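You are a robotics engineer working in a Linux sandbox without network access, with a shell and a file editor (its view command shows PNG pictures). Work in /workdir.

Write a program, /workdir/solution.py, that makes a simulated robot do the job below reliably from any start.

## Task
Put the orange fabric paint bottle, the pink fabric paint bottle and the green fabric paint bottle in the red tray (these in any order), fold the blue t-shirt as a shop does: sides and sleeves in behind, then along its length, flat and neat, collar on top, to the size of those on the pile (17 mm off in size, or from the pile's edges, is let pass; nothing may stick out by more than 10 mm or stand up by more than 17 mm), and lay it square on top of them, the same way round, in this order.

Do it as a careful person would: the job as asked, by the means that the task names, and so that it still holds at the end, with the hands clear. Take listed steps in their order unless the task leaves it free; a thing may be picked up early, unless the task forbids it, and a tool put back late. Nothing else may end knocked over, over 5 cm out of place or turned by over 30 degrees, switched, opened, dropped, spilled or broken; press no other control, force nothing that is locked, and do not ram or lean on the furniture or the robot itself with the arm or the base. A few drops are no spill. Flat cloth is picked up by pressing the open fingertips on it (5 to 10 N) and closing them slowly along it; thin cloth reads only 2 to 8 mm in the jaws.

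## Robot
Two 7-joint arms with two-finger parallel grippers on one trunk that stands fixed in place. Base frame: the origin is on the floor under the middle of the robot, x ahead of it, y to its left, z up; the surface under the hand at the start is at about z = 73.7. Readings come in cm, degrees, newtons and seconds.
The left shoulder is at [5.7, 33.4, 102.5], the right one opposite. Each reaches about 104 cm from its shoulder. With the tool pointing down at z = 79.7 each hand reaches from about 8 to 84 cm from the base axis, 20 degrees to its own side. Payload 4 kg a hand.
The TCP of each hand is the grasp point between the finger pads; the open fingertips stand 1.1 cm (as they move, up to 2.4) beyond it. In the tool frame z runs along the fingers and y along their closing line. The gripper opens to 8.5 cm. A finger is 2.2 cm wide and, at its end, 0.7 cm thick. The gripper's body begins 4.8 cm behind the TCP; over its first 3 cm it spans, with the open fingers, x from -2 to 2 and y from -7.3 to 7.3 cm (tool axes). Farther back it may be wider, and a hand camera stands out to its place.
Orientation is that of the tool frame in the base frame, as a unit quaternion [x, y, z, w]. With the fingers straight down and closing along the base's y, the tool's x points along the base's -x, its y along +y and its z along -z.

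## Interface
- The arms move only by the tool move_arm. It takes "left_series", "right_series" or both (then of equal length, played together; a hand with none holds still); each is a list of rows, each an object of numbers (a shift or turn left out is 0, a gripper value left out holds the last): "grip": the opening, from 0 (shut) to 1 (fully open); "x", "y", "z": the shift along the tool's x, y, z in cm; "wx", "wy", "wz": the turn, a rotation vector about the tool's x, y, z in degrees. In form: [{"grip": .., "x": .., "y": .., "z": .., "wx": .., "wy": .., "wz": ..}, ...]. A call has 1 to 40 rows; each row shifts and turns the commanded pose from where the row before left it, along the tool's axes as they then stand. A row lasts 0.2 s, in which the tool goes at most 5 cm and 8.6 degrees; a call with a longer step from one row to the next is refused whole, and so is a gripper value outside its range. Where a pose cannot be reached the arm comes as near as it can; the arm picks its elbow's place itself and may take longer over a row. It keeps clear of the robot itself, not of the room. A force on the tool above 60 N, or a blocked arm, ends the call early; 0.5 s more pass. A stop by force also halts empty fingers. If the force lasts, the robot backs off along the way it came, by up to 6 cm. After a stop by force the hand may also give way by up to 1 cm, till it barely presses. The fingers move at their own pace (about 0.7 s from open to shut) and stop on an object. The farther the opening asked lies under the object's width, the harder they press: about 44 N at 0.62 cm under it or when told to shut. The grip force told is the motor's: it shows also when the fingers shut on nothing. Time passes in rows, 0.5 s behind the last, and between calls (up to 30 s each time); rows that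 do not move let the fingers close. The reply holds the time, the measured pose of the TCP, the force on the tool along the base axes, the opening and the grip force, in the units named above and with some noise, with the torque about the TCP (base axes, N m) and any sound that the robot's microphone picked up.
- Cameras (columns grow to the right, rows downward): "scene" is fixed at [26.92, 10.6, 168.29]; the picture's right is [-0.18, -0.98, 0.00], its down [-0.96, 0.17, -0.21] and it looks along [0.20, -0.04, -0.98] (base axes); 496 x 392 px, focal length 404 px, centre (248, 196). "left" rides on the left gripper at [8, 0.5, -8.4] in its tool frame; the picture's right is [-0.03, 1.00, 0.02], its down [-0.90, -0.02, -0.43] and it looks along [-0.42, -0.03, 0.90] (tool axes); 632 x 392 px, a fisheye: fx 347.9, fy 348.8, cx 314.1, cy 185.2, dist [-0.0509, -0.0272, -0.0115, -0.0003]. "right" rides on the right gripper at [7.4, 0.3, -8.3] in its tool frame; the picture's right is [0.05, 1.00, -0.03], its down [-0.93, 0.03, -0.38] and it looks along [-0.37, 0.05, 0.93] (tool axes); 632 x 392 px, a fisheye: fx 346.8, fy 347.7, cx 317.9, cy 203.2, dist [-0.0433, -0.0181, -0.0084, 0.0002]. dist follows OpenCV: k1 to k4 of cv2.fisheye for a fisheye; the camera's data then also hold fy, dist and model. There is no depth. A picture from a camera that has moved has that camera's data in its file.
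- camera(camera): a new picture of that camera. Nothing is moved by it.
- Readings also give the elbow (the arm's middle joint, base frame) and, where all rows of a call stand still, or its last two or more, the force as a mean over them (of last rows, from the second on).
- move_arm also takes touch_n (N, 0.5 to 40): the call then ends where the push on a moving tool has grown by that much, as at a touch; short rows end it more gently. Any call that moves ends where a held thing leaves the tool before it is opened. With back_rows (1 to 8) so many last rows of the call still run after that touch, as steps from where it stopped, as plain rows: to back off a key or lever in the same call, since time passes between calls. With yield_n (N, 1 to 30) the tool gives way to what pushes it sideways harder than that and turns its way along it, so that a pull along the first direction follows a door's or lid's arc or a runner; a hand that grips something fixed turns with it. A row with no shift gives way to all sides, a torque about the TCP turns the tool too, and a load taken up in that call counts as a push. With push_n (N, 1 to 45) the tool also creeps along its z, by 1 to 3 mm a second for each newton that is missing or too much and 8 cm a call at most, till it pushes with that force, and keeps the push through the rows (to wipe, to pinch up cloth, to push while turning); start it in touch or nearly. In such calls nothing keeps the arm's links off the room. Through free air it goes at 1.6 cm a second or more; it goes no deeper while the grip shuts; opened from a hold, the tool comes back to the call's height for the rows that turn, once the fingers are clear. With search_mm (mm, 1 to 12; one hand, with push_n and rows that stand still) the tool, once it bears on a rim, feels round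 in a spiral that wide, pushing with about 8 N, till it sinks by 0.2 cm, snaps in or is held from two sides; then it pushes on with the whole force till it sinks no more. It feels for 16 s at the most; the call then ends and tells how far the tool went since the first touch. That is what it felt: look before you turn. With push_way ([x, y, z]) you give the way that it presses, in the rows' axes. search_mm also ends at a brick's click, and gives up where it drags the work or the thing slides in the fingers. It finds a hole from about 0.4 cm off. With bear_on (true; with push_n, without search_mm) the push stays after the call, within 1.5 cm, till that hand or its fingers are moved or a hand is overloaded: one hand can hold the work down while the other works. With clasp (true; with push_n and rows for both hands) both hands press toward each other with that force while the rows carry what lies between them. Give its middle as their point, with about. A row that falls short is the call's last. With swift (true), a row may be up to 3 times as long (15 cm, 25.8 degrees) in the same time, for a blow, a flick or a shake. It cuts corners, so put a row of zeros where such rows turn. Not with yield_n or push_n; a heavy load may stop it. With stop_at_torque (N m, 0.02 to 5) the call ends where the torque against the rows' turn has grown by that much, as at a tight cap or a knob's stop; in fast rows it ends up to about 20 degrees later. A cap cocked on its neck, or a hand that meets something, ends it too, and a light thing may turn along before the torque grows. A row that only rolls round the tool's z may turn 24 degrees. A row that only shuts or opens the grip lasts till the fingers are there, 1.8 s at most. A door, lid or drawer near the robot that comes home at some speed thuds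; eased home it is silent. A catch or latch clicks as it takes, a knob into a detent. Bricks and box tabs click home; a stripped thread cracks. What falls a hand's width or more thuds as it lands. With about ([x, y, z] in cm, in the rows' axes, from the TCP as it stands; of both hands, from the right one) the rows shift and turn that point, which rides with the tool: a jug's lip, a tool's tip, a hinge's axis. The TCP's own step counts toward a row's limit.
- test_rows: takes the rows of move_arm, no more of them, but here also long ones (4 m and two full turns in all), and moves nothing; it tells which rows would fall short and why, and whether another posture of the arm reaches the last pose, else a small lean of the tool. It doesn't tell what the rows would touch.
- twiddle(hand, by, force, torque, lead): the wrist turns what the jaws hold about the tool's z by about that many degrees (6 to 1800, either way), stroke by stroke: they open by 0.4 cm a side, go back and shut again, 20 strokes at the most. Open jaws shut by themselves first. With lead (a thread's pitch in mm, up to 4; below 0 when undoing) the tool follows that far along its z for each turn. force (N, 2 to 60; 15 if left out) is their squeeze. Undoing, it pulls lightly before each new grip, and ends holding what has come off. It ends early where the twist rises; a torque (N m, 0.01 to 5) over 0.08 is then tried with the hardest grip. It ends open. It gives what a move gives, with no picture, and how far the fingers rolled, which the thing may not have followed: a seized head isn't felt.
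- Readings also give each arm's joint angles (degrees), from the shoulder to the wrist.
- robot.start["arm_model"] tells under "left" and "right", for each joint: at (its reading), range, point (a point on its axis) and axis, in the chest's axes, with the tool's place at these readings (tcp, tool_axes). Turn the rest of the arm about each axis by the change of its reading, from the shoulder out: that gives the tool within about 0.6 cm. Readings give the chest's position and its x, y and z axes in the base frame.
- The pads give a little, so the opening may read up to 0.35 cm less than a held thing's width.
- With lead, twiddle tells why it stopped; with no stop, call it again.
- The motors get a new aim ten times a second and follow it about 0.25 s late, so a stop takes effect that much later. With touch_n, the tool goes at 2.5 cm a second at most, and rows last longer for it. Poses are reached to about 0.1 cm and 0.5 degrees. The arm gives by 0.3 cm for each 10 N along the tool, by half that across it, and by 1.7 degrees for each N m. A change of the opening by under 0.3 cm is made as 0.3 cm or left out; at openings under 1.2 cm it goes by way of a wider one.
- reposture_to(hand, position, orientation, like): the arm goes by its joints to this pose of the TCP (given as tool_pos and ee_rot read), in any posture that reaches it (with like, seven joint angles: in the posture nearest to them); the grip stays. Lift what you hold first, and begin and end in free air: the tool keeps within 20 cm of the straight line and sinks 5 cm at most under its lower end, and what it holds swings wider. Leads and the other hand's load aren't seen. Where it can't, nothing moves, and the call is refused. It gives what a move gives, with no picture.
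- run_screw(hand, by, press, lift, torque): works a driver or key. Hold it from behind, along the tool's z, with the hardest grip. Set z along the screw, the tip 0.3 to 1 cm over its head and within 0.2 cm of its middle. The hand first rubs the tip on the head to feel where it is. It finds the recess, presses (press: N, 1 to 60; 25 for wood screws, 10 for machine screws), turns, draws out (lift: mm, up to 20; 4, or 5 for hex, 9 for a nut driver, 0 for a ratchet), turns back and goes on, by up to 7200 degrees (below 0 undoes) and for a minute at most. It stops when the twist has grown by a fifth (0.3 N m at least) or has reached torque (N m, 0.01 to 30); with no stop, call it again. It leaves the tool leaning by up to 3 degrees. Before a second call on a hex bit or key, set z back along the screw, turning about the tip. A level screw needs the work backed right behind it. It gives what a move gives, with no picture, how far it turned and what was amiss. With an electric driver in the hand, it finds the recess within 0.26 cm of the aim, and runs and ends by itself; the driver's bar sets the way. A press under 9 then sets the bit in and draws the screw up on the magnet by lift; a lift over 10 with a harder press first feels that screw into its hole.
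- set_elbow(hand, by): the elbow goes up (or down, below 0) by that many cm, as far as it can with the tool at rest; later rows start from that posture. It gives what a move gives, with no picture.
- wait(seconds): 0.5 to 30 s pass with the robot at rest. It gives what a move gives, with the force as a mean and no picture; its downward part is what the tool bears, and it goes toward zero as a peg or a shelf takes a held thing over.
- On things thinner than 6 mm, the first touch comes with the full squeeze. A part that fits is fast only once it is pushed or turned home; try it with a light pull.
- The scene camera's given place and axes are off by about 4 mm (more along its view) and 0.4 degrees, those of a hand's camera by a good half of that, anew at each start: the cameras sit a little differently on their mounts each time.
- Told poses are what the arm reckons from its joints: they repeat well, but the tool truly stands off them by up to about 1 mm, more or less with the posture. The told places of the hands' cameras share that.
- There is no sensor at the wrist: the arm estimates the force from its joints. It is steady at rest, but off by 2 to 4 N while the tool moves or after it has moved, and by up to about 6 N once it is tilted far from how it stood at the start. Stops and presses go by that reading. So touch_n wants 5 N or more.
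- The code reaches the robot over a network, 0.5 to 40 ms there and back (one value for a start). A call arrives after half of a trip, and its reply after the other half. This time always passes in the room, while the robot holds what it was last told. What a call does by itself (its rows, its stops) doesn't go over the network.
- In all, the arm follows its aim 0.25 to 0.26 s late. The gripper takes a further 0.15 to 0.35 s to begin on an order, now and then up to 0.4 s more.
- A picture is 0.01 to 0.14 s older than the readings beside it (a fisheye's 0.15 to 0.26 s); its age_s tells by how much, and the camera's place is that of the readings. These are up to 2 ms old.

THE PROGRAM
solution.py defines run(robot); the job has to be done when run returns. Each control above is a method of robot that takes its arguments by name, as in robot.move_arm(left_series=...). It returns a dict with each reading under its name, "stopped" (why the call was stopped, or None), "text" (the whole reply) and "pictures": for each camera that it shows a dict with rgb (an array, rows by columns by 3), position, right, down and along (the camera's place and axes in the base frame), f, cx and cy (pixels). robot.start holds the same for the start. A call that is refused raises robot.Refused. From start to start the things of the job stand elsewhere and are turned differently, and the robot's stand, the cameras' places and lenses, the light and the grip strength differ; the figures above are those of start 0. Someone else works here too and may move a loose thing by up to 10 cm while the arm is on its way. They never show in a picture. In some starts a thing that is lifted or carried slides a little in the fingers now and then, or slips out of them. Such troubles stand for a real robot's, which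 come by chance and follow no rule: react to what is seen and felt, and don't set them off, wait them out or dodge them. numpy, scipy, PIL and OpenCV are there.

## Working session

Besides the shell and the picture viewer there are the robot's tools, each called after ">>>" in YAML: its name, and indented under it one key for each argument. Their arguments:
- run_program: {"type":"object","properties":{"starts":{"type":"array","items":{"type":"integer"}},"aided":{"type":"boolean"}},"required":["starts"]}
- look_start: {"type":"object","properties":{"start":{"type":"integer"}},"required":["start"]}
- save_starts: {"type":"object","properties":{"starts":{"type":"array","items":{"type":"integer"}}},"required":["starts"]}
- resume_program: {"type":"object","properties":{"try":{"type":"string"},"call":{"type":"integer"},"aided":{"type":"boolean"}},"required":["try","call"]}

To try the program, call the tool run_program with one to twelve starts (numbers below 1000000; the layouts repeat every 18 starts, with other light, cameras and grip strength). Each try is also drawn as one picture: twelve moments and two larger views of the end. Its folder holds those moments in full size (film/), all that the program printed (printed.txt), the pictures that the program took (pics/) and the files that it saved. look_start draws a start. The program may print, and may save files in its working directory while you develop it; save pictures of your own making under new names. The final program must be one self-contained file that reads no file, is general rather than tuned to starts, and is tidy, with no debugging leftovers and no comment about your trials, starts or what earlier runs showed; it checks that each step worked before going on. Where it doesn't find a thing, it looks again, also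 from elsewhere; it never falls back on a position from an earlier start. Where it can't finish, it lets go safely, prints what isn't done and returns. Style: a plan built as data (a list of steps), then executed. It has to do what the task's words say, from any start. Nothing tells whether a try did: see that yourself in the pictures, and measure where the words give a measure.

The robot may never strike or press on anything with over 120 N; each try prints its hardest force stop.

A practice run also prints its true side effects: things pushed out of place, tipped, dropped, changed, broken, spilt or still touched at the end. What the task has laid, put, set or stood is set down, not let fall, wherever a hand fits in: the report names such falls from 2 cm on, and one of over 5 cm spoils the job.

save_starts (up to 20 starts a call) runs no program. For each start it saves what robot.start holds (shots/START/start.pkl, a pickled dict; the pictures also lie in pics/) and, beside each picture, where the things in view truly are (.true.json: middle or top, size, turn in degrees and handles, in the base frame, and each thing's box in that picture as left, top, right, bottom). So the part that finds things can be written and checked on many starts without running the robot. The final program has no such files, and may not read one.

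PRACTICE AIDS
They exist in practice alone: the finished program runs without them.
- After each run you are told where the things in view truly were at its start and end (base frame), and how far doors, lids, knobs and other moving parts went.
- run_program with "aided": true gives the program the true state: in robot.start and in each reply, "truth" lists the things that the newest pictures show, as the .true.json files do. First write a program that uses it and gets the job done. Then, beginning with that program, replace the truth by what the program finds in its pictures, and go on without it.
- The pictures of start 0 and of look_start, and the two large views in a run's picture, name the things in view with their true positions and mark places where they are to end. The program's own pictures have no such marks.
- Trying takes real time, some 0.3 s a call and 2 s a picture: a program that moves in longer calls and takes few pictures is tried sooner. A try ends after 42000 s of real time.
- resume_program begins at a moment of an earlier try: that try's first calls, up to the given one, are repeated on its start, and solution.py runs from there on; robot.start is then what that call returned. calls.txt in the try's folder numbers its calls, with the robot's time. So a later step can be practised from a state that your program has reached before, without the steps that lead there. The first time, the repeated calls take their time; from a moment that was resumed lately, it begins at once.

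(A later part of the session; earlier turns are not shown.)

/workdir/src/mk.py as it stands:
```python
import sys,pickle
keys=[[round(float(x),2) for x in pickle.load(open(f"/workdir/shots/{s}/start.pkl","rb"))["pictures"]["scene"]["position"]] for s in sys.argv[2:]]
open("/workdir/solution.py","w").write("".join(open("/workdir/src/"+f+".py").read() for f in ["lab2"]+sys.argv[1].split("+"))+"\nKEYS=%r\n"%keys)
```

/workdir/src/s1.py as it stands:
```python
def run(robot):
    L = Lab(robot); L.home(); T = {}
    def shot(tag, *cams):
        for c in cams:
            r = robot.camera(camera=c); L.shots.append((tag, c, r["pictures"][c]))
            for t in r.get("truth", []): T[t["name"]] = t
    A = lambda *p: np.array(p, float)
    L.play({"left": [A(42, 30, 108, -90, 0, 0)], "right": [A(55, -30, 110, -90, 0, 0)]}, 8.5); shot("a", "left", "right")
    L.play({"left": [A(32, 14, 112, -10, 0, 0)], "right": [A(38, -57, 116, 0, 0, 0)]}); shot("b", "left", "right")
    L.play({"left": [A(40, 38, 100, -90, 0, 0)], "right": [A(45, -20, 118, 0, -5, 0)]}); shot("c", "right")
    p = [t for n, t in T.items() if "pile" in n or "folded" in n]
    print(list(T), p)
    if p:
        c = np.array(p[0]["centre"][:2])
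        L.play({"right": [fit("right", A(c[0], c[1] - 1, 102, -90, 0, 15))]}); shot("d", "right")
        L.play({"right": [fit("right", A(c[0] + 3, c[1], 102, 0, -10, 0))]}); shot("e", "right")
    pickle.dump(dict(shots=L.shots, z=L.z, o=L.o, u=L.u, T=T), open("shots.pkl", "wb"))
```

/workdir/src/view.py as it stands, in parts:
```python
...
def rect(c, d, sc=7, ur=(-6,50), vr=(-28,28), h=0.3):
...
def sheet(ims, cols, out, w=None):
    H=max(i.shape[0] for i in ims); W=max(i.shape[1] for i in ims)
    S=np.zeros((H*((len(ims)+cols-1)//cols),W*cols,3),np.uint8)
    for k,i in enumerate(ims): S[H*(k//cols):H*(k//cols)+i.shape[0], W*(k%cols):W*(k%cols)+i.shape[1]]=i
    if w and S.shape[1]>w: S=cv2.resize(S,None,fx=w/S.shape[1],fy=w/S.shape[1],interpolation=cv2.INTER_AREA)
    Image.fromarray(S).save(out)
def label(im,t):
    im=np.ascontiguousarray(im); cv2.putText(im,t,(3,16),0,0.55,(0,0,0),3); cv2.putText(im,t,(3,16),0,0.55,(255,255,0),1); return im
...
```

>>> run_program:
  starts: [0,1,2,3,4,5,6,7,8,9,10,29]
  aided: true

```text
start 0: the program ran to its end; ended at 28 s after 15 calls; force stops 0; side effects: none; picture: runs/009_start0/film.png
truly, at the start (base frame, cm): fabric paint bottle middle [41.4, 22.6, 78.2], turned -169.0 degrees; red tray top [56.2, 20.8, 74.1], turned -84.0 degrees; fabric paint bottle middle [39.6, 10.8, 78.2], turned -84.0 degrees; fabric paint bottle middle [45.0, 16.5, 78.2], turned -98.0 degrees; blue t-shirt middle [63.0, -8.2, 74.0], its own corners (two of the hem, then the upper outer ends) [[42.3, -28.0, 73.9], [38.8, 5.0, 73.9], [72.4, 17.1, 73.9], [66.5, -17.3, 76.2]], the middle of its top edge [83.5, -7.1, 73.9], 97% lying open; bottle tray middle [56.2, 20.8, 74.8], turned -84.0 degrees
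truly, at the end (base frame, cm): fabric paint bottle middle [41.4, 22.6, 78.2], turned -169.0 degrees; red tray top [56.2, 20.8, 74.1], turned -84.0 degrees; fabric paint bottle middle [39.6, 10.8, 78.2], turned -84.0 degrees; fabric paint bottle middle [45.0, 16.5, 78.2], turned -98.0 degrees; blue t-shirt middle [63.0, -8.2, 74.0], its own corners (two of the hem, then the upper outer ends) [[42.3, -28.0, 73.9], [38.8, 5.0, 73.9], [72.4, 17.1, 73.9], [66.5, -17.3, 76.2]], the middle of its top edge [83.5, -7.1, 73.9], 97% lying open; folded white t-shirt middle [70.8, -51.3, 76.6]; folded yellow t-shirt middle [71.4, -50.6, 74.7]; bottle tray middle [56.2, 20.8, 74.8], turned -84.0 degrees

start 1: the program ran to its end; ended at 29 s after 15 calls; force stops 0; side effects: none; picture: runs/009_start1/film.png
truly, at the start (base frame, cm): fabric paint bottle middle [27.2, 15.5, 77.9], turned -88.0 degrees; red tray top [46.5, 12.1, 73.7], turned -94.0 degrees; fabric paint bottle middle [33.9, 14.5, 77.9], turned -78.0 degrees; fabric paint bottle middle [34.2, 2.8, 77.9], turned -78.0 degrees; blue t-shirt middle [48.7, -18.7, 73.6], its own corners (two of the hem, then the upper outer ends) [[25.0, -32.8, 74.7], [26.5, -0.8, 73.5], [61.7, 5.9, 73.6], [58.6, -44.5, 73.6]], the middle of its top edge [68.9, -19.9, 73.5], 100% lying open; bottle tray middle [46.5, 12.1, 74.5], turned -94.0 degrees; ribbon reel middle [80.3, 40.9, 74.4], turned -62.0 degrees; tape roll middle [89.2, 32.2, 74.1], turned -37.0 degrees
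truly, at the end (base frame, cm): fabric paint bottle middle [27.2, 15.5, 77.9], turned -88.0 degrees; red tray top [46.5, 12.1, 73.7], turned -94.0 degrees; fabric paint bottle middle [33.9, 14.5, 77.9], turned -78.0 degrees; fabric paint bottle middle [34.2, 2.8, 77.9], turned -78.0 degrees; blue t-shirt middle [48.7, -18.7, 73.6], its own corners (two of the hem, then the upper outer ends) [[25.0, -32.8, 74.7], [26.5, -0.8, 73.5], [61.7, 5.9, 73.6], [58.6, -44.5, 73.6]], the middle of its top edge [68.9, -19.9, 73.5], 100% lying open; folded white t-shirt middle [40.3, -56.7, 76.3]; folded yellow t-shirt middle [40.9, -56.1, 74.3]; bottle tray middle [46.5, 12.1, 74.5], turned -94.0 degrees

start 2: the program ran to its end; ended at 27 s after 15 calls; force stops 0; side effects: none; picture: runs/009_start2/film.png
truly, at the start (base frame, cm): fabric paint bottle middle [32.5, 13.3, 80.2], turned -84.0 degrees; red tray top [48.7, 8.0, 75.4], turned -97.0 degrees; fabric paint bottle middle [33.6, 8.5, 80.2], turned -105.0 degrees; fabric paint bottle middle [41.4, -1.3, 80.2], turned -93.0 degrees; blue t-shirt middle [49.2, -22.8, 75.2], its own corners (two of the hem, then the upper outer ends) [[24.7, -36.8, 75.1], [28.2, -3.7, 75.2], [63.8, 0.8, 75.2], [57.6, -48.7, 75.6]], the middle of its top edge [68.9, -25.4, 75.1], 100% lying open; bottle tray middle [48.7, 8.0, 76.0], turned -97.0 degrees
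truly, at the end (base frame, cm): fabric paint bottle middle [32.5, 13.3, 80.2], turned -84.0 degrees; red tray top [48.7, 8.0, 75.4], turned -97.0 degrees; fabric paint bottle middle [33.6, 8.5, 80.2], turned -105.0 degrees; fabric paint bottle middle [41.4, -1.3, 80.2], turned -93.0 degrees; blue t-shirt middle [49.2, -22.8, 75.2], its own corners (two of the hem, then the upper outer ends) [[24.7, -36.8, 75.1], [28.2, -3.7, 75.2], [63.8, 0.8, 75.2], [57.6, -48.7, 75.6]], the middle of its top edge [68.9, -25.4, 75.1], 100% lying open; folded white t-shirt middle [48.2, -67.4, 77.9]; folded yellow t-shirt middle [49.0, -67.9, 76.0]; bottle tray middle [48.7, 8.0, 76.0], turned -97.0 degrees

start 3: the program ran to its end; ended at 30 s after 15 calls; force stops 0; side effects: none; picture: runs/009_start3/film.png
truly, at the start (base frame, cm): fabric paint bottle middle [54.9, 29.5, 78.6], turned 158.0 degrees; red tray top [59.3, 17.8, 74.3], turned -89.0 degrees; fabric paint bottle middle [42.8, 14.3, 78.6], turned -98.0 degrees; fabric paint bottle middle [56.4, 7.0, 78.6], turned -99.0 degrees; blue t-shirt middle [63.8, -12.6, 74.1], its own corners (two of the hem, then the upper outer ends) [[40.8, -29.6, 74.1], [40.4, 3.7, 74.1], [74.9, 12.8, 74.2], [75.6, -37.7, 74.2]], the middle of its top edge [84.0, -12.3, 74.1], 100% lying open; bottle tray middle [59.3, 17.8, 75.1], turned -89.0 degrees; folded white t-shirt middle [64.4, -50.1, 76.9]; folded yellow t-shirt middle [64.9, -49.4, 74.9]
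truly, at the end (base frame, cm): fabric paint bottle middle [54.9, 29.5, 78.6], turned 158.0 degrees; red tray top [59.3, 17.8, 74.3], turned -89.0 degrees; fabric paint bottle middle [42.8, 14.3, 78.6], turned -98.0 degrees; fabric paint bottle middle [56.4, 7.0, 78.6], turned -99.0 degrees; blue t-shirt middle [63.8, -12.6, 74.1], its own corners (two of the hem, then the upper outer ends) [[40.8, -29.6, 74.1], [40.4, 3.7, 74.1], [74.9, 12.8, 74.2], [75.6, -37.7, 74.2]], the middle of its top edge [84.0, -12.3, 74.1], 100% lying open; folded white t-shirt middle [64.4, -50.1, 76.9]; folded yellow t-shirt middle [64.9, -49.4, 74.9]; bottle tray middle [59.3, 17.8, 75.1], turned -89.0 degrees

start 4: the program ran to its end; ended at 22 s after 11 calls; force stops 0; side effects: none; picture: runs/009_start4/film.png
truly, at the start (base frame, cm): fabric paint bottle middle [44.1, 15.2, 77.7], turned -112.0 degrees; red tray top [60.2, 7.0, 73.5], turned -96.0 degrees; fabric paint bottle middle [52.4, -3.3, 77.7], turned -102.0 degrees; fabric paint bottle middle [42.6, -2.0, 77.7], turned -106.0 degrees; blue t-shirt middle [61.2, -23.8, 73.3], its own corners (two of the hem, then the upper outer ends) [[36.4, -38.0, 73.3], [39.8, -4.9, 73.4], [75.2, 0.1, 73.4], [70.0, -50.1, 73.4]], the middle of its top edge [81.3, -25.9, 73.3], 100% lying open; bottle tray middle [60.2, 7.0, 74.2], turned -96.0 degrees
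truly, at the end (base frame, cm): fabric paint bottle middle [44.1, 15.2, 77.7], turned -112.0 degrees; red tray top [60.2, 7.0, 73.5], turned -96.0 degrees; fabric paint bottle middle [52.4, -3.3, 77.7], turned -102.0 degrees; fabric paint bottle middle [42.6, -2.0, 77.7], turned -106.0 degrees; blue t-shirt middle [61.2, -23.8, 73.3], its own corners (two of the hem, then the upper outer ends) [[36.4, -38.0, 73.3], [39.8, -4.9, 73.4], [75.2, 0.1, 73.4], [70.0, -50.1, 73.4]], the middle of its top edge [81.3, -25.9, 73.3], 100% lying open

start 5: the program ran to its end; ended at 34 s after 15 calls; force stops 0; side effects: none; picture: runs/009_start5/film.png
truly, at the start (base frame, cm): fabric paint bottle middle [38.7, -0.5, 79.0], turned -179.0 degrees; red tray top [53.7, 1.7, 74.4], turned -93.0 degrees; fabric paint bottle middle [35.1, 7.5, 79.0], turned -30.0 degrees; fabric paint bottle middle [34.0, -8.2, 79.0], turned -91.0 degrees; blue t-shirt middle [56.1, -28.9, 74.3], its own corners (two of the hem, then the upper outer ends) [[41.0, -36.7, 76.7], [33.7, -11.2, 74.2], [68.9, -4.5, 74.3], [66.0, -54.8, 74.2]], the middle of its top edge [76.2, -30.1, 74.2], 100% lying open; bottle tray middle [53.7, 1.7, 75.1], turned -93.0 degrees; ribbon reel middle [87.5, 28.7, 75.1], turned -83.0 degrees
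truly, at the end (base frame, cm): fabric paint bottle middle [38.7, -0.5, 79.0], turned -179.0 degrees; red tray top [53.7, 1.7, 74.4], turned -93.0 degrees; fabric paint bottle middle [35.1, 7.5, 79.0], turned -30.0 degrees; fabric paint bottle middle [34.0, -8.2, 79.0], turned -91.0 degrees; blue t-shirt middle [56.1, -28.9, 74.3], its own corners (two of the hem, then the upper outer ends) [[41.0, -36.7, 76.7], [33.7, -11.2, 74.2], [68.9, -4.5, 74.3], [66.0, -54.8, 74.2]], the middle of its top edge [76.2, -30.1, 74.2], 100% lying open; folded white t-shirt middle [39.4, -74.0, 77.0]; folded yellow t-shirt middle [40.3, -73.8, 75.0]

start 6: the program ran to its end; ended at 22 s after 11 calls; force stops 0; side effects: none; picture: runs/009_start6/film.png
truly, at the start (base frame, cm): fabric paint bottle middle [40.8, 11.1, 78.2], turned -100.0 degrees; red tray top [58.1, 14.6, 73.5], turned -86.0 degrees; fabric paint bottle middle [39.3, 18.7, 78.2], turned -38.0 degrees; fabric paint bottle middle [49.4, 3.1, 78.2], turned -73.0 degrees; blue t-shirt middle [64.9, -15.1, 73.5], its own corners (two of the hem, then the upper outer ends) [[54.7, -18.4, 74.7], [40.2, -0.8, 73.3], [74.1, 10.6, 73.4], [77.9, -39.8, 73.4]], the middle of its top edge [84.8, -13.9, 73.3], 99% lying open; bottle tray middle [58.1, 14.6, 74.2], turned -86.0 degrees
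truly, at the end (base frame, cm): fabric paint bottle middle [40.8, 11.1, 78.2], turned -100.0 degrees; red tray top [58.1, 14.6, 73.5], turned -86.0 degrees; fabric paint bottle middle [39.3, 18.7, 78.2], turned -38.0 degrees; fabric paint bottle middle [49.4, 3.1, 78.2], turned -73.0 degrees; blue t-shirt middle [64.9, -15.1, 73.5], its own corners (two of the hem, then the upper outer ends) [[54.7, -18.4, 74.7], [40.2, -0.8, 73.3], [74.1, 10.6, 73.4], [77.9, -39.8, 73.4]], the middle of its top edge [84.8, -13.9, 73.3], 99% lying open; bottle tray middle [58.1, 14.6, 74.2], turned -86.0 degrees

start 7: the program ran to its end; ended at 28 s after 15 calls; force stops 0; side effects: none; picture: runs/009_start7/film.png
truly, at the start (base frame, cm): fabric paint bottle middle [44.7, 20.2, 80.1], turned -104.0 degrees; red tray top [42.9, 8.5, 75.3], turned -90.0 degrees; fabric paint bottle middle [28.5, 11.6, 80.1], turned 12.0 degrees; fabric paint bottle middle [28.2, 3.8, 80.1], turned -86.0 degrees; blue t-shirt middle [46.8, -22.0, 75.1], its own corners (two of the hem, then the upper outer ends) [[23.5, -38.5, 75.1], [23.7, -5.2, 75.1], [58.4, 3.1, 75.2], [58.1, -47.3, 75.2]], the middle of its top edge [67.1, -22.2, 75.0], 100% lying open; bottle tray middle [42.9, 8.5, 76.0], turned -90.0 degrees
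truly, at the end (base frame, cm): fabric paint bottle middle [44.7, 20.2, 80.1], turned -104.0 degrees; red tray top [42.9, 8.5, 75.3], turned -90.0 degrees; fabric paint bottle middle [28.5, 11.6, 80.1], turned 12.0 degrees; fabric paint bottle middle [28.2, 3.8, 80.1], turned -86.0 degrees; blue t-shirt middle [46.8, -22.0, 75.1], its own corners (two of the hem, then the upper outer ends) [[23.5, -38.5, 75.1], [23.7, -5.2, 75.1], [58.4, 3.1, 75.2], [58.1, -47.3, 75.2]], the middle of its top edge [67.1, -22.2, 75.0], 100% lying open; folded white t-shirt middle [36.9, -61.9, 77.8]; folded yellow t-shirt middle [37.2, -61.1, 75.9]; bottle tray middle [42.9, 8.5, 76.0], turned -90.0 degrees; ribbon reel middle [75.0, 37.9, 75.9], turned -102.0 degrees

start 8: the program ran to its end; ended at 27 s after 15 calls; force stops 0; side effects: none; picture: runs/009_start8/film.png
truly, at the start (base frame, cm): fabric paint bottle middle [37.3, 18.8, 79.7], turned 65.0 degrees; red tray top [53.9, 11.2, 75.3], turned -93.0 degrees; fabric paint bottle middle [34.0, 8.5, 79.7], turned -102.0 degrees; fabric paint bottle middle [41.4, 2.8, 79.7], turned -81.0 degrees; blue t-shirt middle [56.4, -19.5, 75.2], its own corners (two of the hem, then the upper outer ends) [[32.3, -34.8, 75.1], [34.1, -1.6, 75.2], [69.2, 5.1, 75.3], [66.5, -45.3, 75.3]], the middle of its top edge [76.6, -20.5, 75.1], 100% lying open; bottle tray middle [53.9, 11.2, 76.0], turned -93.0 degrees; folded white t-shirt middle [42.0, -52.0, 77.9]
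truly, at the end (base frame, cm): fabric paint bottle middle [37.3, 18.8, 79.7], turned 65.0 degrees; red tray top [53.9, 11.2, 75.3], turned -93.0 degrees; fabric paint bottle middle [34.0, 8.5, 79.7], turned -102.0 degrees; fabric paint bottle middle [41.4, 2.8, 79.7], turned -81.0 degrees; blue t-shirt middle [56.4, -19.5, 75.2], its own corners (two of the hem, then the upper outer ends) [[32.3, -34.8, 75.1], [34.1, -1.6, 75.2], [69.2, 5.1, 75.3], [66.5, -45.3, 75.3]], the middle of its top edge [76.6, -20.5, 75.1], 100% lying open; folded white t-shirt middle [42.0, -52.0, 77.9]; folded yellow t-shirt middle [42.6, -51.4, 75.9]; bottle tray middle [53.9, 11.2, 76.0], turned -93.0 degrees

start 9: the program ran to its end; ended at 30 s after 15 calls; force stops 0; side effects: none; picture: runs/009_start9/film.png
truly, at the start (base frame, cm): fabric paint bottle middle [33.5, 19.5, 79.2], turned 178.0 degrees; red tray top [46.9, 14.1, 75.1], turned -92.0 degrees; fabric paint bottle middle [28.0, 6.7, 79.2], turned -104.0 degrees; fabric paint bottle middle [38.6, 3.8, 79.2], turned -91.0 degrees; blue t-shirt middle [49.8, -16.8, 75.0], its own corners (two of the hem, then the upper outer ends) [[26.5, -32.5, 74.8], [27.4, 0.7, 74.8], [59.1, -6.2, 75.9], [61.2, -41.7, 74.9]], the middle of its top edge [69.9, -16.4, 74.8], 100% lying open; bottle tray middle [46.9, 14.1, 75.8], turned -92.0 degrees; ribbon reel middle [79.4, 43.5, 75.7], turned 76.0 degrees; tape roll middle [89.2, 35.0, 75.4], turned -131.0 degrees
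truly, at the end (base frame, cm): fabric paint bottle middle [33.5, 19.5, 79.2], turned 178.0 degrees; red tray top [46.9, 14.1, 75.1], turned -92.0 degrees; fabric paint bottle middle [28.0, 6.7, 79.2], turned -104.0 degrees; fabric paint bottle middle [38.6, 3.8, 79.2], turned -91.0 degrees; blue t-shirt middle [49.8, -16.8, 75.0], its own corners (two of the hem, then the upper outer ends) [[26.5, -32.5, 74.8], [27.4, 0.7, 74.8], [59.1, -6.2, 75.9], [61.2, -41.7, 74.9]], the middle of its top edge [69.9, -16.4, 74.8], 100% lying open; folded white t-shirt middle [37.4, -63.7, 77.6]; folded yellow t-shirt middle [38.3, -63.5, 75.6]; bottle tray middle [46.9, 14.1, 75.8], turned -92.0 degrees

start 10: the program ran to its end; ended at 27 s after 15 calls; force stops 0; side effects: none; picture: runs/009_start10/film.png
truly, at the start (base frame, cm): fabric paint bottle middle [35.9, 16.5, 78.6], turned -86.0 degrees; red tray top [52.6, 10.4, 73.8], turned -88.0 degrees; fabric paint bottle middle [35.8, 9.0, 78.6], turned -119.0 degrees; fabric paint bottle middle [51.0, 0.0, 78.6], turned -84.0 degrees; blue t-shirt middle [57.6, -20.0, 73.6], its own corners (two of the hem, then the upper outer ends) [[34.9, -37.3, 73.6], [34.0, -4.0, 73.6], [68.4, 5.6, 73.7], [69.7, -44.9, 73.7]], the middle of its top edge [77.8, -19.4, 73.5], 100% lying open; bottle tray middle [52.6, 10.4, 74.5], turned -88.0 degrees; ribbon reel middle [83.9, 39.7, 76.9], turned -148.0 degrees; folded white t-shirt middle [48.4, -57.5, 76.3]; folded yellow t-shirt middle [49.0, -56.9, 74.4]
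truly, at the end (base frame, cm): fabric paint bottle middle [35.9, 16.5, 78.6], turned -86.0 degrees; red tray top [52.6, 10.4, 73.8], turned -88.0 degrees; fabric paint bottle middle [35.8, 9.0, 78.6], turned -119.0 degrees; fabric paint bottle middle [51.0, 0.0, 78.6], turned -84.0 degrees; blue t-shirt middle [57.6, -20.0, 73.6], its own corners (two of the hem, then the upper outer ends) [[34.9, -37.3, 73.6], [34.0, -4.0, 73.6], [68.4, 5.6, 73.7], [69.7, -44.9, 73.7]], the middle of its top edge [77.8, -19.4, 73.5], 100% lying open; folded white t-shirt middle [48.4, -57.5, 76.3]; folded yellow t-shirt middle [49.0, -56.9, 74.4]; bottle tray middle [52.6, 10.4, 74.5], turned -88.0 degrees

start 29: the program ran to its end; ended at 28 s after 15 calls; force stops 0; side effects: none; picture: runs/009_start29/film.png
truly, at the start (base frame, cm): fabric paint bottle middle [34.1, 24.9, 78.3], turned -97.0 degrees; red tray top [49.8, 19.0, 73.4], turned -87.0 degrees; fabric paint bottle middle [32.5, 8.9, 78.3], turned -83.0 degrees; fabric paint bottle middle [49.0, 7.6, 78.3], turned -92.0 degrees; blue t-shirt middle [55.5, -11.3, 73.3], its own corners (two of the hem, then the upper outer ends) [[33.2, -29.1, 73.2], [31.5, 4.2, 73.3], [65.7, 14.5, 73.4], [68.2, -35.9, 73.4]], the middle of its top edge [75.7, -10.3, 73.2], 100% lying open; bottle tray middle [49.8, 19.0, 74.1], turned -87.0 degrees
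truly, at the end (base frame, cm): fabric paint bottle middle [34.1, 24.9, 78.3], turned -97.0 degrees; red tray top [49.8, 19.0, 73.4], turned -87.0 degrees; fabric paint bottle middle [32.5, 8.9, 78.3], turned -83.0 degrees; fabric paint bottle middle [49.0, 7.6, 78.3], turned -92.0 degrees; blue t-shirt middle [55.5, -11.3, 73.3], its own corners (two of the hem, then the upper outer ends) [[33.2, -29.1, 73.2], [31.5, 4.2, 73.3], [65.7, 14.5, 73.4], [68.2, -35.9, 73.4]], the middle of its top edge [75.7, -10.3, 73.2], 100% lying open; folded white t-shirt middle [57.1, -55.6, 76.0]; folded yellow t-shirt middle [57.9, -55.2, 74.0]; bottle tray middle [49.8, 19.0, 74.1], turned -87.0 degrees
```

```bash
cd /workdir; sed -i 's/^    L.play({"left": \[A(40, 38, 100/    L.play({"right": [A(45, -65, 112, -15, 0, 0)]}); shot("b2", "right")\n&/' src/s1.py; python3 src/mk.py s1 4 6 12 13 14 15 16 17; python3 src/view.py 4 '009*' b:right d:right
```

```text
(no output)
```

>>> run_program:
  starts: [4,6,12,13,14,15,16,17]
  aided: true

```text
start 4: the program ran to its end; ended at 28 s after 17 calls; force stops 0; side effects: none; picture: runs/010_start4/film.png
truly, at the start (base frame, cm): fabric paint bottle middle [44.1, 15.2, 77.7], turned -112.0 degrees; red tray top [60.2, 7.0, 73.5], turned -96.0 degrees; fabric paint bottle middle [52.4, -3.3, 77.7], turned -102.0 degrees; fabric paint bottle middle [42.6, -2.0, 77.7], turned -106.0 degrees; blue t-shirt middle [61.2, -23.8, 73.3], its own corners (two of the hem, then the upper outer ends) [[36.4, -38.0, 73.3], [39.8, -4.9, 73.4], [75.2, 0.1, 73.4], [70.0, -50.1, 73.4]], the middle of its top edge [81.3, -25.9, 73.3], 100% lying open; bottle tray middle [60.2, 7.0, 74.2], turned -96.0 degrees
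truly, at the end (base frame, cm): fabric paint bottle middle [44.1, 15.2, 77.7], turned -112.0 degrees; red tray top [60.2, 7.0, 73.5], turned -96.0 degrees; fabric paint bottle middle [52.4, -3.3, 77.7], turned -102.0 degrees; fabric paint bottle middle [42.6, -2.0, 77.7], turned -106.0 degrees; blue t-shirt middle [61.2, -23.8, 73.3], its own corners (two of the hem, then the upper outer ends) [[36.4, -38.0, 73.3], [39.8, -4.9, 73.4], [75.2, 0.1, 73.4], [70.0, -50.1, 73.4]], the middle of its top edge [81.3, -25.9, 73.3], 100% lying open; folded white t-shirt middle [60.6, -62.1, 76.1]; folded yellow t-shirt middle [61.2, -61.4, 74.1]

start 6: the program ran to its end; ended at 29 s after 17 calls; force stops 0; side effects: none; picture: runs/010_start6/film.png
truly, at the start (base frame, cm): fabric paint bottle middle [40.8, 11.1, 78.2], turned -100.0 degrees; red tray top [58.1, 14.6, 73.5], turned -86.0 degrees; fabric paint bottle middle [39.3, 18.7, 78.2], turned -38.0 degrees; fabric paint bottle middle [49.4, 3.1, 78.2], turned -73.0 degrees; blue t-shirt middle [64.9, -15.1, 73.5], its own corners (two of the hem, then the upper outer ends) [[54.7, -18.4, 74.7], [40.2, -0.8, 73.3], [74.1, 10.6, 73.4], [77.9, -39.8, 73.4]], the middle of its top edge [84.8, -13.9, 73.3], 99% lying open; bottle tray middle [58.1, 14.6, 74.2], turned -86.0 degrees
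truly, at the end (base frame, cm): fabric paint bottle middle [40.8, 11.1, 78.2], turned -100.0 degrees; red tray top [58.1, 14.6, 73.5], turned -86.0 degrees; fabric paint bottle middle [39.3, 18.7, 78.2], turned -38.0 degrees; fabric paint bottle middle [49.4, 3.1, 78.2], turned -73.0 degrees; blue t-shirt middle [64.9, -15.1, 73.5], its own corners (two of the hem, then the upper outer ends) [[54.7, -18.4, 74.7], [40.2, -0.8, 73.3], [74.1, 10.6, 73.4], [77.9, -39.8, 73.4]], the middle of its top edge [84.8, -13.9, 73.3], 99% lying open; folded white t-shirt middle [63.2, -60.4, 76.1]; folded yellow t-shirt middle [62.9, -59.6, 74.1]; bottle tray middle [58.1, 14.6, 74.2], turned -86.0 degrees

start 12: the program ran to its end; ended at 33 s after 17 calls; force stops 0; side effects: none; picture: runs/010_start12/film.png
truly, at the start (base frame, cm): fabric paint bottle middle [37.9, 27.3, 79.2], turned 17.0 degrees; red tray top [44.4, 17.1, 74.8], turned -92.0 degrees; fabric paint bottle middle [31.4, 20.6, 79.2], turned -100.0 degrees; fabric paint bottle middle [29.1, 8.7, 79.2], turned -80.0 degrees; blue t-shirt middle [47.9, -13.1, 74.7], its own corners (two of the hem, then the upper outer ends) [[38.5, -13.8, 76.1], [24.8, 3.7, 74.6], [59.8, 11.2, 74.6], [57.8, -39.2, 74.6]], the middle of its top edge [67.6, -14.3, 74.5], 97% lying open; bottle tray middle [44.4, 17.1, 75.4], turned -92.0 degrees
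truly, at the end (base frame, cm): fabric paint bottle middle [37.9, 27.3, 79.2], turned 17.0 degrees; red tray top [44.4, 17.1, 74.8], turned -92.0 degrees; fabric paint bottle middle [31.4, 20.6, 79.2], turned -100.0 degrees; fabric paint bottle middle [29.1, 8.7, 79.2], turned -80.0 degrees; blue t-shirt middle [47.9, -13.1, 74.7], its own corners (two of the hem, then the upper outer ends) [[38.5, -13.8, 76.1], [24.8, 3.7, 74.6], [59.8, 11.2, 74.6], [57.8, -39.2, 74.6]], the middle of its top edge [67.6, -14.3, 74.5], 97% lying open; folded white t-shirt middle [51.8, -56.3, 77.3]; folded yellow t-shirt middle [52.7, -56.1, 75.3]; bottle tray middle [44.4, 17.1, 75.4], turned -92.0 degrees

start 13: the program ran to its end; ended at 29 s after 17 calls; force stops 0; side effects: none; picture: runs/010_start13/film.png
truly, at the start (base frame, cm): fabric paint bottle middle [51.4, 24.4, 78.3], turned -145.0 degrees; red tray top [59.2, 12.1, 74.2], turned -88.0 degrees; fabric paint bottle middle [40.8, 10.4, 78.3], turned -14.0 degrees; fabric paint bottle middle [56.2, 1.2, 78.3], turned -83.0 degrees; blue t-shirt middle [65.1, -17.8, 74.1], its own corners (two of the hem, then the upper outer ends) [[60.5, -21.5, 75.8], [40.6, -2.9, 74.2], [75.0, 7.3, 74.0], [76.7, -43.1, 74.0]], the middle of its top edge [84.6, -17.6, 73.9], 94% lying open; bottle tray middle [59.2, 12.1, 74.9], turned -88.0 degrees
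truly, at the end (base frame, cm): fabric paint bottle middle [51.4, 24.4, 78.3], turned -145.0 degrees; red tray top [59.2, 12.1, 74.2], turned -88.0 degrees; fabric paint bottle middle [40.8, 10.4, 78.3], turned -14.0 degrees; fabric paint bottle middle [56.2, 1.2, 78.3], turned -83.0 degrees; blue t-shirt middle [65.1, -17.8, 74.1], its own corners (two of the hem, then the upper outer ends) [[60.5, -21.5, 75.8], [40.6, -2.9, 74.2], [75.0, 7.3, 74.0], [76.7, -43.1, 74.0]], the middle of its top edge [84.6, -17.6, 73.9], 94% lying open; folded white t-shirt middle [59.7, -63.1, 76.7]; folded yellow t-shirt middle [60.4, -62.7, 74.7]; bottle tray middle [59.2, 12.1, 74.9], turned -88.0 degrees

start 14: the program ran to its end; ended at 30 s after 17 calls; force stops 0; side effects: none; picture: runs/010_start14/film.png
truly, at the start (base frame, cm): fabric paint bottle middle [44.0, 17.1, 79.5], turned -86.0 degrees; red tray top [59.2, 13.8, 74.9], turned -96.0 degrees; fabric paint bottle middle [40.5, 12.0, 79.5], turned -112.0 degrees; fabric paint bottle middle [57.1, 4.1, 79.5], turned -101.0 degrees; blue t-shirt middle [61.3, -16.7, 74.9], its own corners (two of the hem, then the upper outer ends) [[56.8, -24.6, 76.4], [39.0, 1.1, 75.7], [74.3, 7.1, 74.7], [69.3, -43.1, 74.8]], the middle of its top edge [80.5, -18.9, 74.7], 93% lying open; bottle tray middle [59.2, 13.8, 75.6], turned -96.0 degrees
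truly, at the end (base frame, cm): fabric paint bottle middle [44.0, 17.1, 79.5], turned -86.0 degrees; red tray top [59.2, 13.8, 74.9], turned -96.0 degrees; fabric paint bottle middle [40.5, 12.0, 79.5], turned -112.0 degrees; fabric paint bottle middle [57.1, 4.1, 79.5], turned -101.0 degrees; blue t-shirt middle [61.3, -16.7, 74.9], its own corners (two of the hem, then the upper outer ends) [[56.8, -24.6, 76.4], [39.0, 1.1, 75.7], [74.3, 7.1, 74.7], [69.3, -43.1, 74.8]], the middle of its top edge [80.5, -18.9, 74.7], 93% lying open; folded white t-shirt middle [53.3, -62.7, 77.5]; folded yellow t-shirt middle [52.8, -61.9, 75.5]; bottle tray middle [59.2, 13.8, 75.6], turned -96.0 degrees

start 15: the program ran to its end; ended at 30 s after 17 calls; force stops 0; side effects: none; picture: runs/010_start15/film.png
truly, at the start (base frame, cm): fabric paint bottle middle [42.1, 21.7, 79.4], turned -89.0 degrees; red tray top [56.6, 19.8, 75.2], turned -84.0 degrees; fabric paint bottle middle [42.6, 15.9, 79.4], turned -44.0 degrees; fabric paint bottle middle [39.0, 8.2, 79.4], turned -80.0 degrees; blue t-shirt middle [63.5, -10.3, 75.1], its own corners (two of the hem, then the upper outer ends) [[42.2, -29.0, 74.9], [38.9, 4.2, 74.9], [73.1, 6.9, 76.1], [77.6, -33.9, 75.0]], the middle of its top edge [83.5, -7.8, 74.9], 100% lying open; bottle tray middle [56.6, 19.8, 75.9], turned -84.0 degrees
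truly, at the end (base frame, cm): fabric paint bottle middle [42.1, 21.7, 79.4], turned -89.0 degrees; red tray top [56.6, 19.8, 75.2], turned -84.0 degrees; fabric paint bottle middle [42.6, 15.9, 79.4], turned -44.0 degrees; fabric paint bottle middle [39.0, 8.2, 79.4], turned -80.0 degrees; blue t-shirt middle [63.5, -10.3, 75.1], its own corners (two of the hem, then the upper outer ends) [[42.2, -29.0, 74.9], [38.9, 4.2, 74.9], [73.1, 6.9, 76.1], [77.6, -33.9, 75.0]], the middle of its top edge [83.5, -7.8, 74.9], 100% lying open; folded white t-shirt middle [70.0, -52.8, 77.7]; folded yellow t-shirt middle [69.9, -51.9, 75.7]; bottle tray middle [56.6, 19.8, 75.9], turned -84.0 degrees

start 16: the program ran to its end; ended at 29 s after 17 calls; force stops 0; side effects: none; picture: runs/010_start16/film.png
truly, at the start (base frame, cm): fabric paint bottle middle [31.9, 20.4, 78.5], turned -178.0 degrees; red tray top [47.1, 18.2, 73.8], turned -89.0 degrees; fabric paint bottle middle [36.7, 29.7, 78.5], turned -7.0 degrees; fabric paint bottle middle [45.3, 7.6, 78.5], turned -78.0 degrees; blue t-shirt middle [52.0, -12.5, 73.6], its own corners (two of the hem, then the upper outer ends) [[29.0, -29.3, 73.5], [35.1, -9.1, 75.7], [62.7, 13.2, 73.6], [63.9, -37.2, 73.7]], the middle of its top edge [72.1, -11.8, 73.5], 100% lying open; bottle tray middle [47.1, 18.2, 74.4], turned -89.0 degrees; ribbon reel middle [80.4, 47.9, 74.5], turned -142.0 degrees; tape roll middle [87.3, 39.8, 74.1], turned -69.0 degrees
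truly, at the end (base frame, cm): fabric paint bottle middle [31.9, 20.4, 78.5], turned -178.0 degrees; red tray top [47.1, 18.2, 73.8], turned -89.0 degrees; fabric paint bottle middle [36.7, 29.7, 78.5], turned -7.0 degrees; fabric paint bottle middle [45.3, 7.6, 78.5], turned -78.0 degrees; blue t-shirt middle [52.0, -12.5, 73.6], its own corners (two of the hem, then the upper outer ends) [[29.0, -29.3, 73.5], [35.1, -9.1, 75.7], [62.7, 13.2, 73.6], [63.9, -37.2, 73.7]], the middle of its top edge [72.1, -11.8, 73.5], 100% lying open; folded white t-shirt middle [47.2, -51.6, 76.3]; folded yellow t-shirt middle [47.8, -50.9, 74.3]; bottle tray middle [47.1, 18.2, 74.4], turned -89.0 degrees

start 17: the program ran to its end; ended at 28 s after 17 calls; force stops 0; side effects: none; picture: runs/010_start17/film.png
truly, at the start (base frame, cm): fabric paint bottle middle [34.4, 14.6, 77.7], turned -113.0 degrees; red tray top [47.6, 15.4, 73.5], turned -90.0 degrees; fabric paint bottle middle [47.0, 25.3, 77.7], turned -109.0 degrees; fabric paint bottle middle [33.3, 7.7, 77.7], turned -101.0 degrees; blue t-shirt middle [51.6, -15.1, 73.5], its own corners (two of the hem, then the upper outer ends) [[28.8, -31.8, 73.3], [28.7, 1.5, 73.3], [63.8, 9.5, 73.4], [63.9, -39.4, 73.8]], the middle of its top edge [66.8, -15.9, 74.9], 98% lying open; bottle tray middle [47.6, 15.4, 74.2], turned -90.0 degrees
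truly, at the end (base frame, cm): fabric paint bottle middle [34.4, 14.6, 77.7], turned -113.0 degrees; red tray top [47.6, 15.4, 73.5], turned -90.0 degrees; fabric paint bottle middle [47.0, 25.3, 77.7], turned -109.0 degrees; fabric paint bottle middle [33.3, 7.7, 77.7], turned -101.0 degrees; blue t-shirt middle [51.6, -15.1, 73.5], its own corners (two of the hem, then the upper outer ends) [[28.8, -31.8, 73.3], [28.7, 1.5, 73.3], [63.8, 9.5, 73.4], [63.9, -39.4, 73.8]], the middle of its top edge [66.8, -15.9, 74.9], 98% lying open; folded white t-shirt middle [47.7, -61.5, 76.1]; folded yellow t-shirt middle [48.4, -60.9, 74.1]; bottle tray middle [47.6, 15.4, 74.2], turned -90.0 degrees
```

View /workdir/v/a.png

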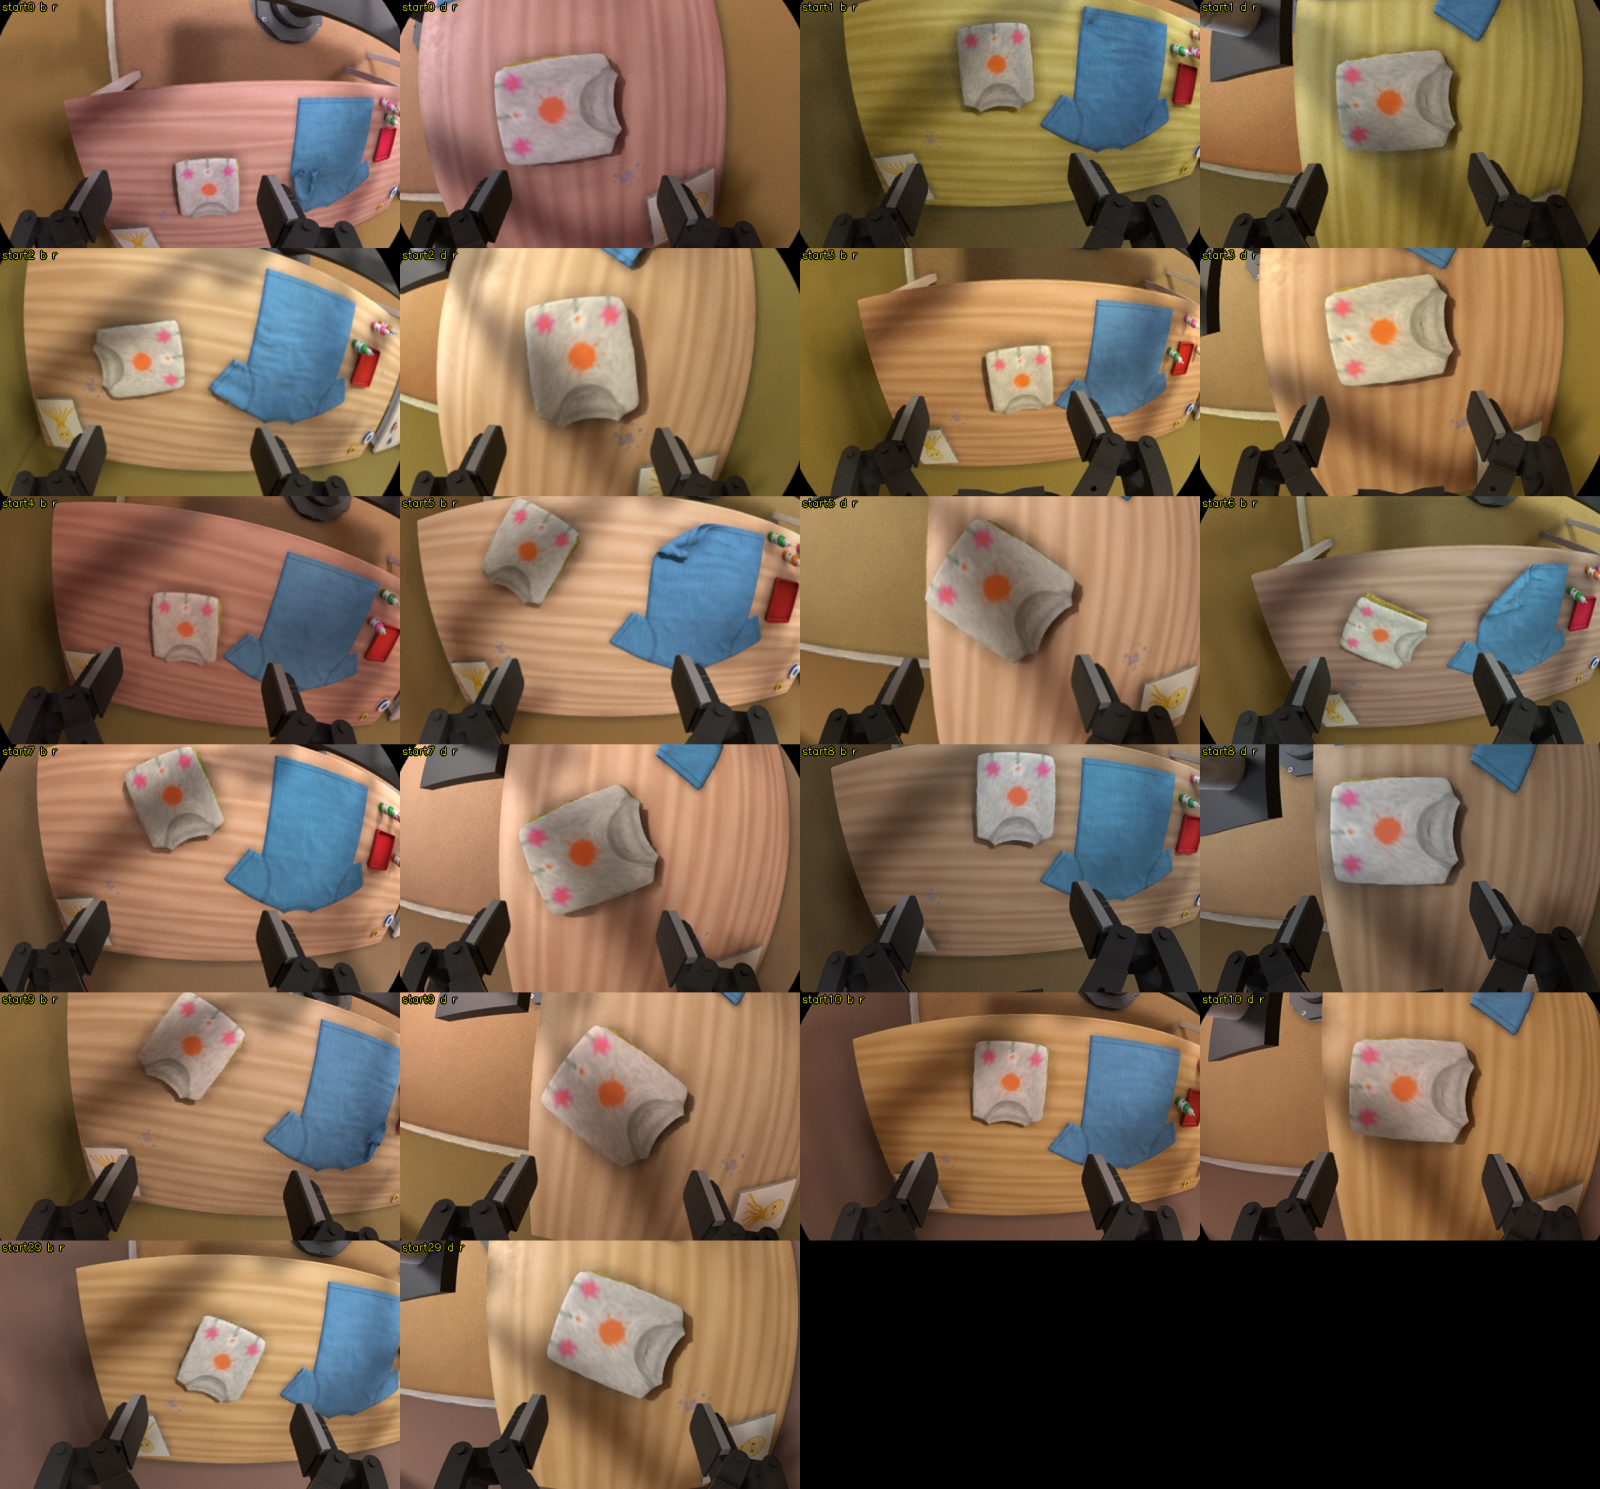

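```bash
cd /workdir
cat > src/v2.py <<'E'
from view import *
ims=[]
for n in [0,1,2,3,4,5,6,7,8,9,10,29,12,13,14,15,16,17]:
    f=sorted(glob.glob(f"/workdir/runs/0[01][09]_start{n}/shots.pkl"))[-1]; d=pickle.load(open(f,"rb"))
    dd=dict(o=np.zeros(2),u=np.array([1.,0]),z=d["z"])
    R=[rect(c,dd,3.2,(10,110),(-95,55),0.5).astype(float) for t,cam,c in d["shots"] if (t,cam) in (("a","right"),("b","right"),("c","right"),("a","left"))]
    R=[R[3],R[1],R[2],R[0]]; o=R[0].copy()
    for r in R[1:]:
        m=cv2.dilate((o.max(2)<75).astype(np.uint8),np.ones((9,9)))>0; m&=r.max(2)>75; o[m]=r[m]
    ims.append(label(o.astype(np.uint8),str(n)))
sheet(ims,4,"/workdir/v/a.png",1900)
E
cd src; python3 v2.py
```

```text
(no output)
```

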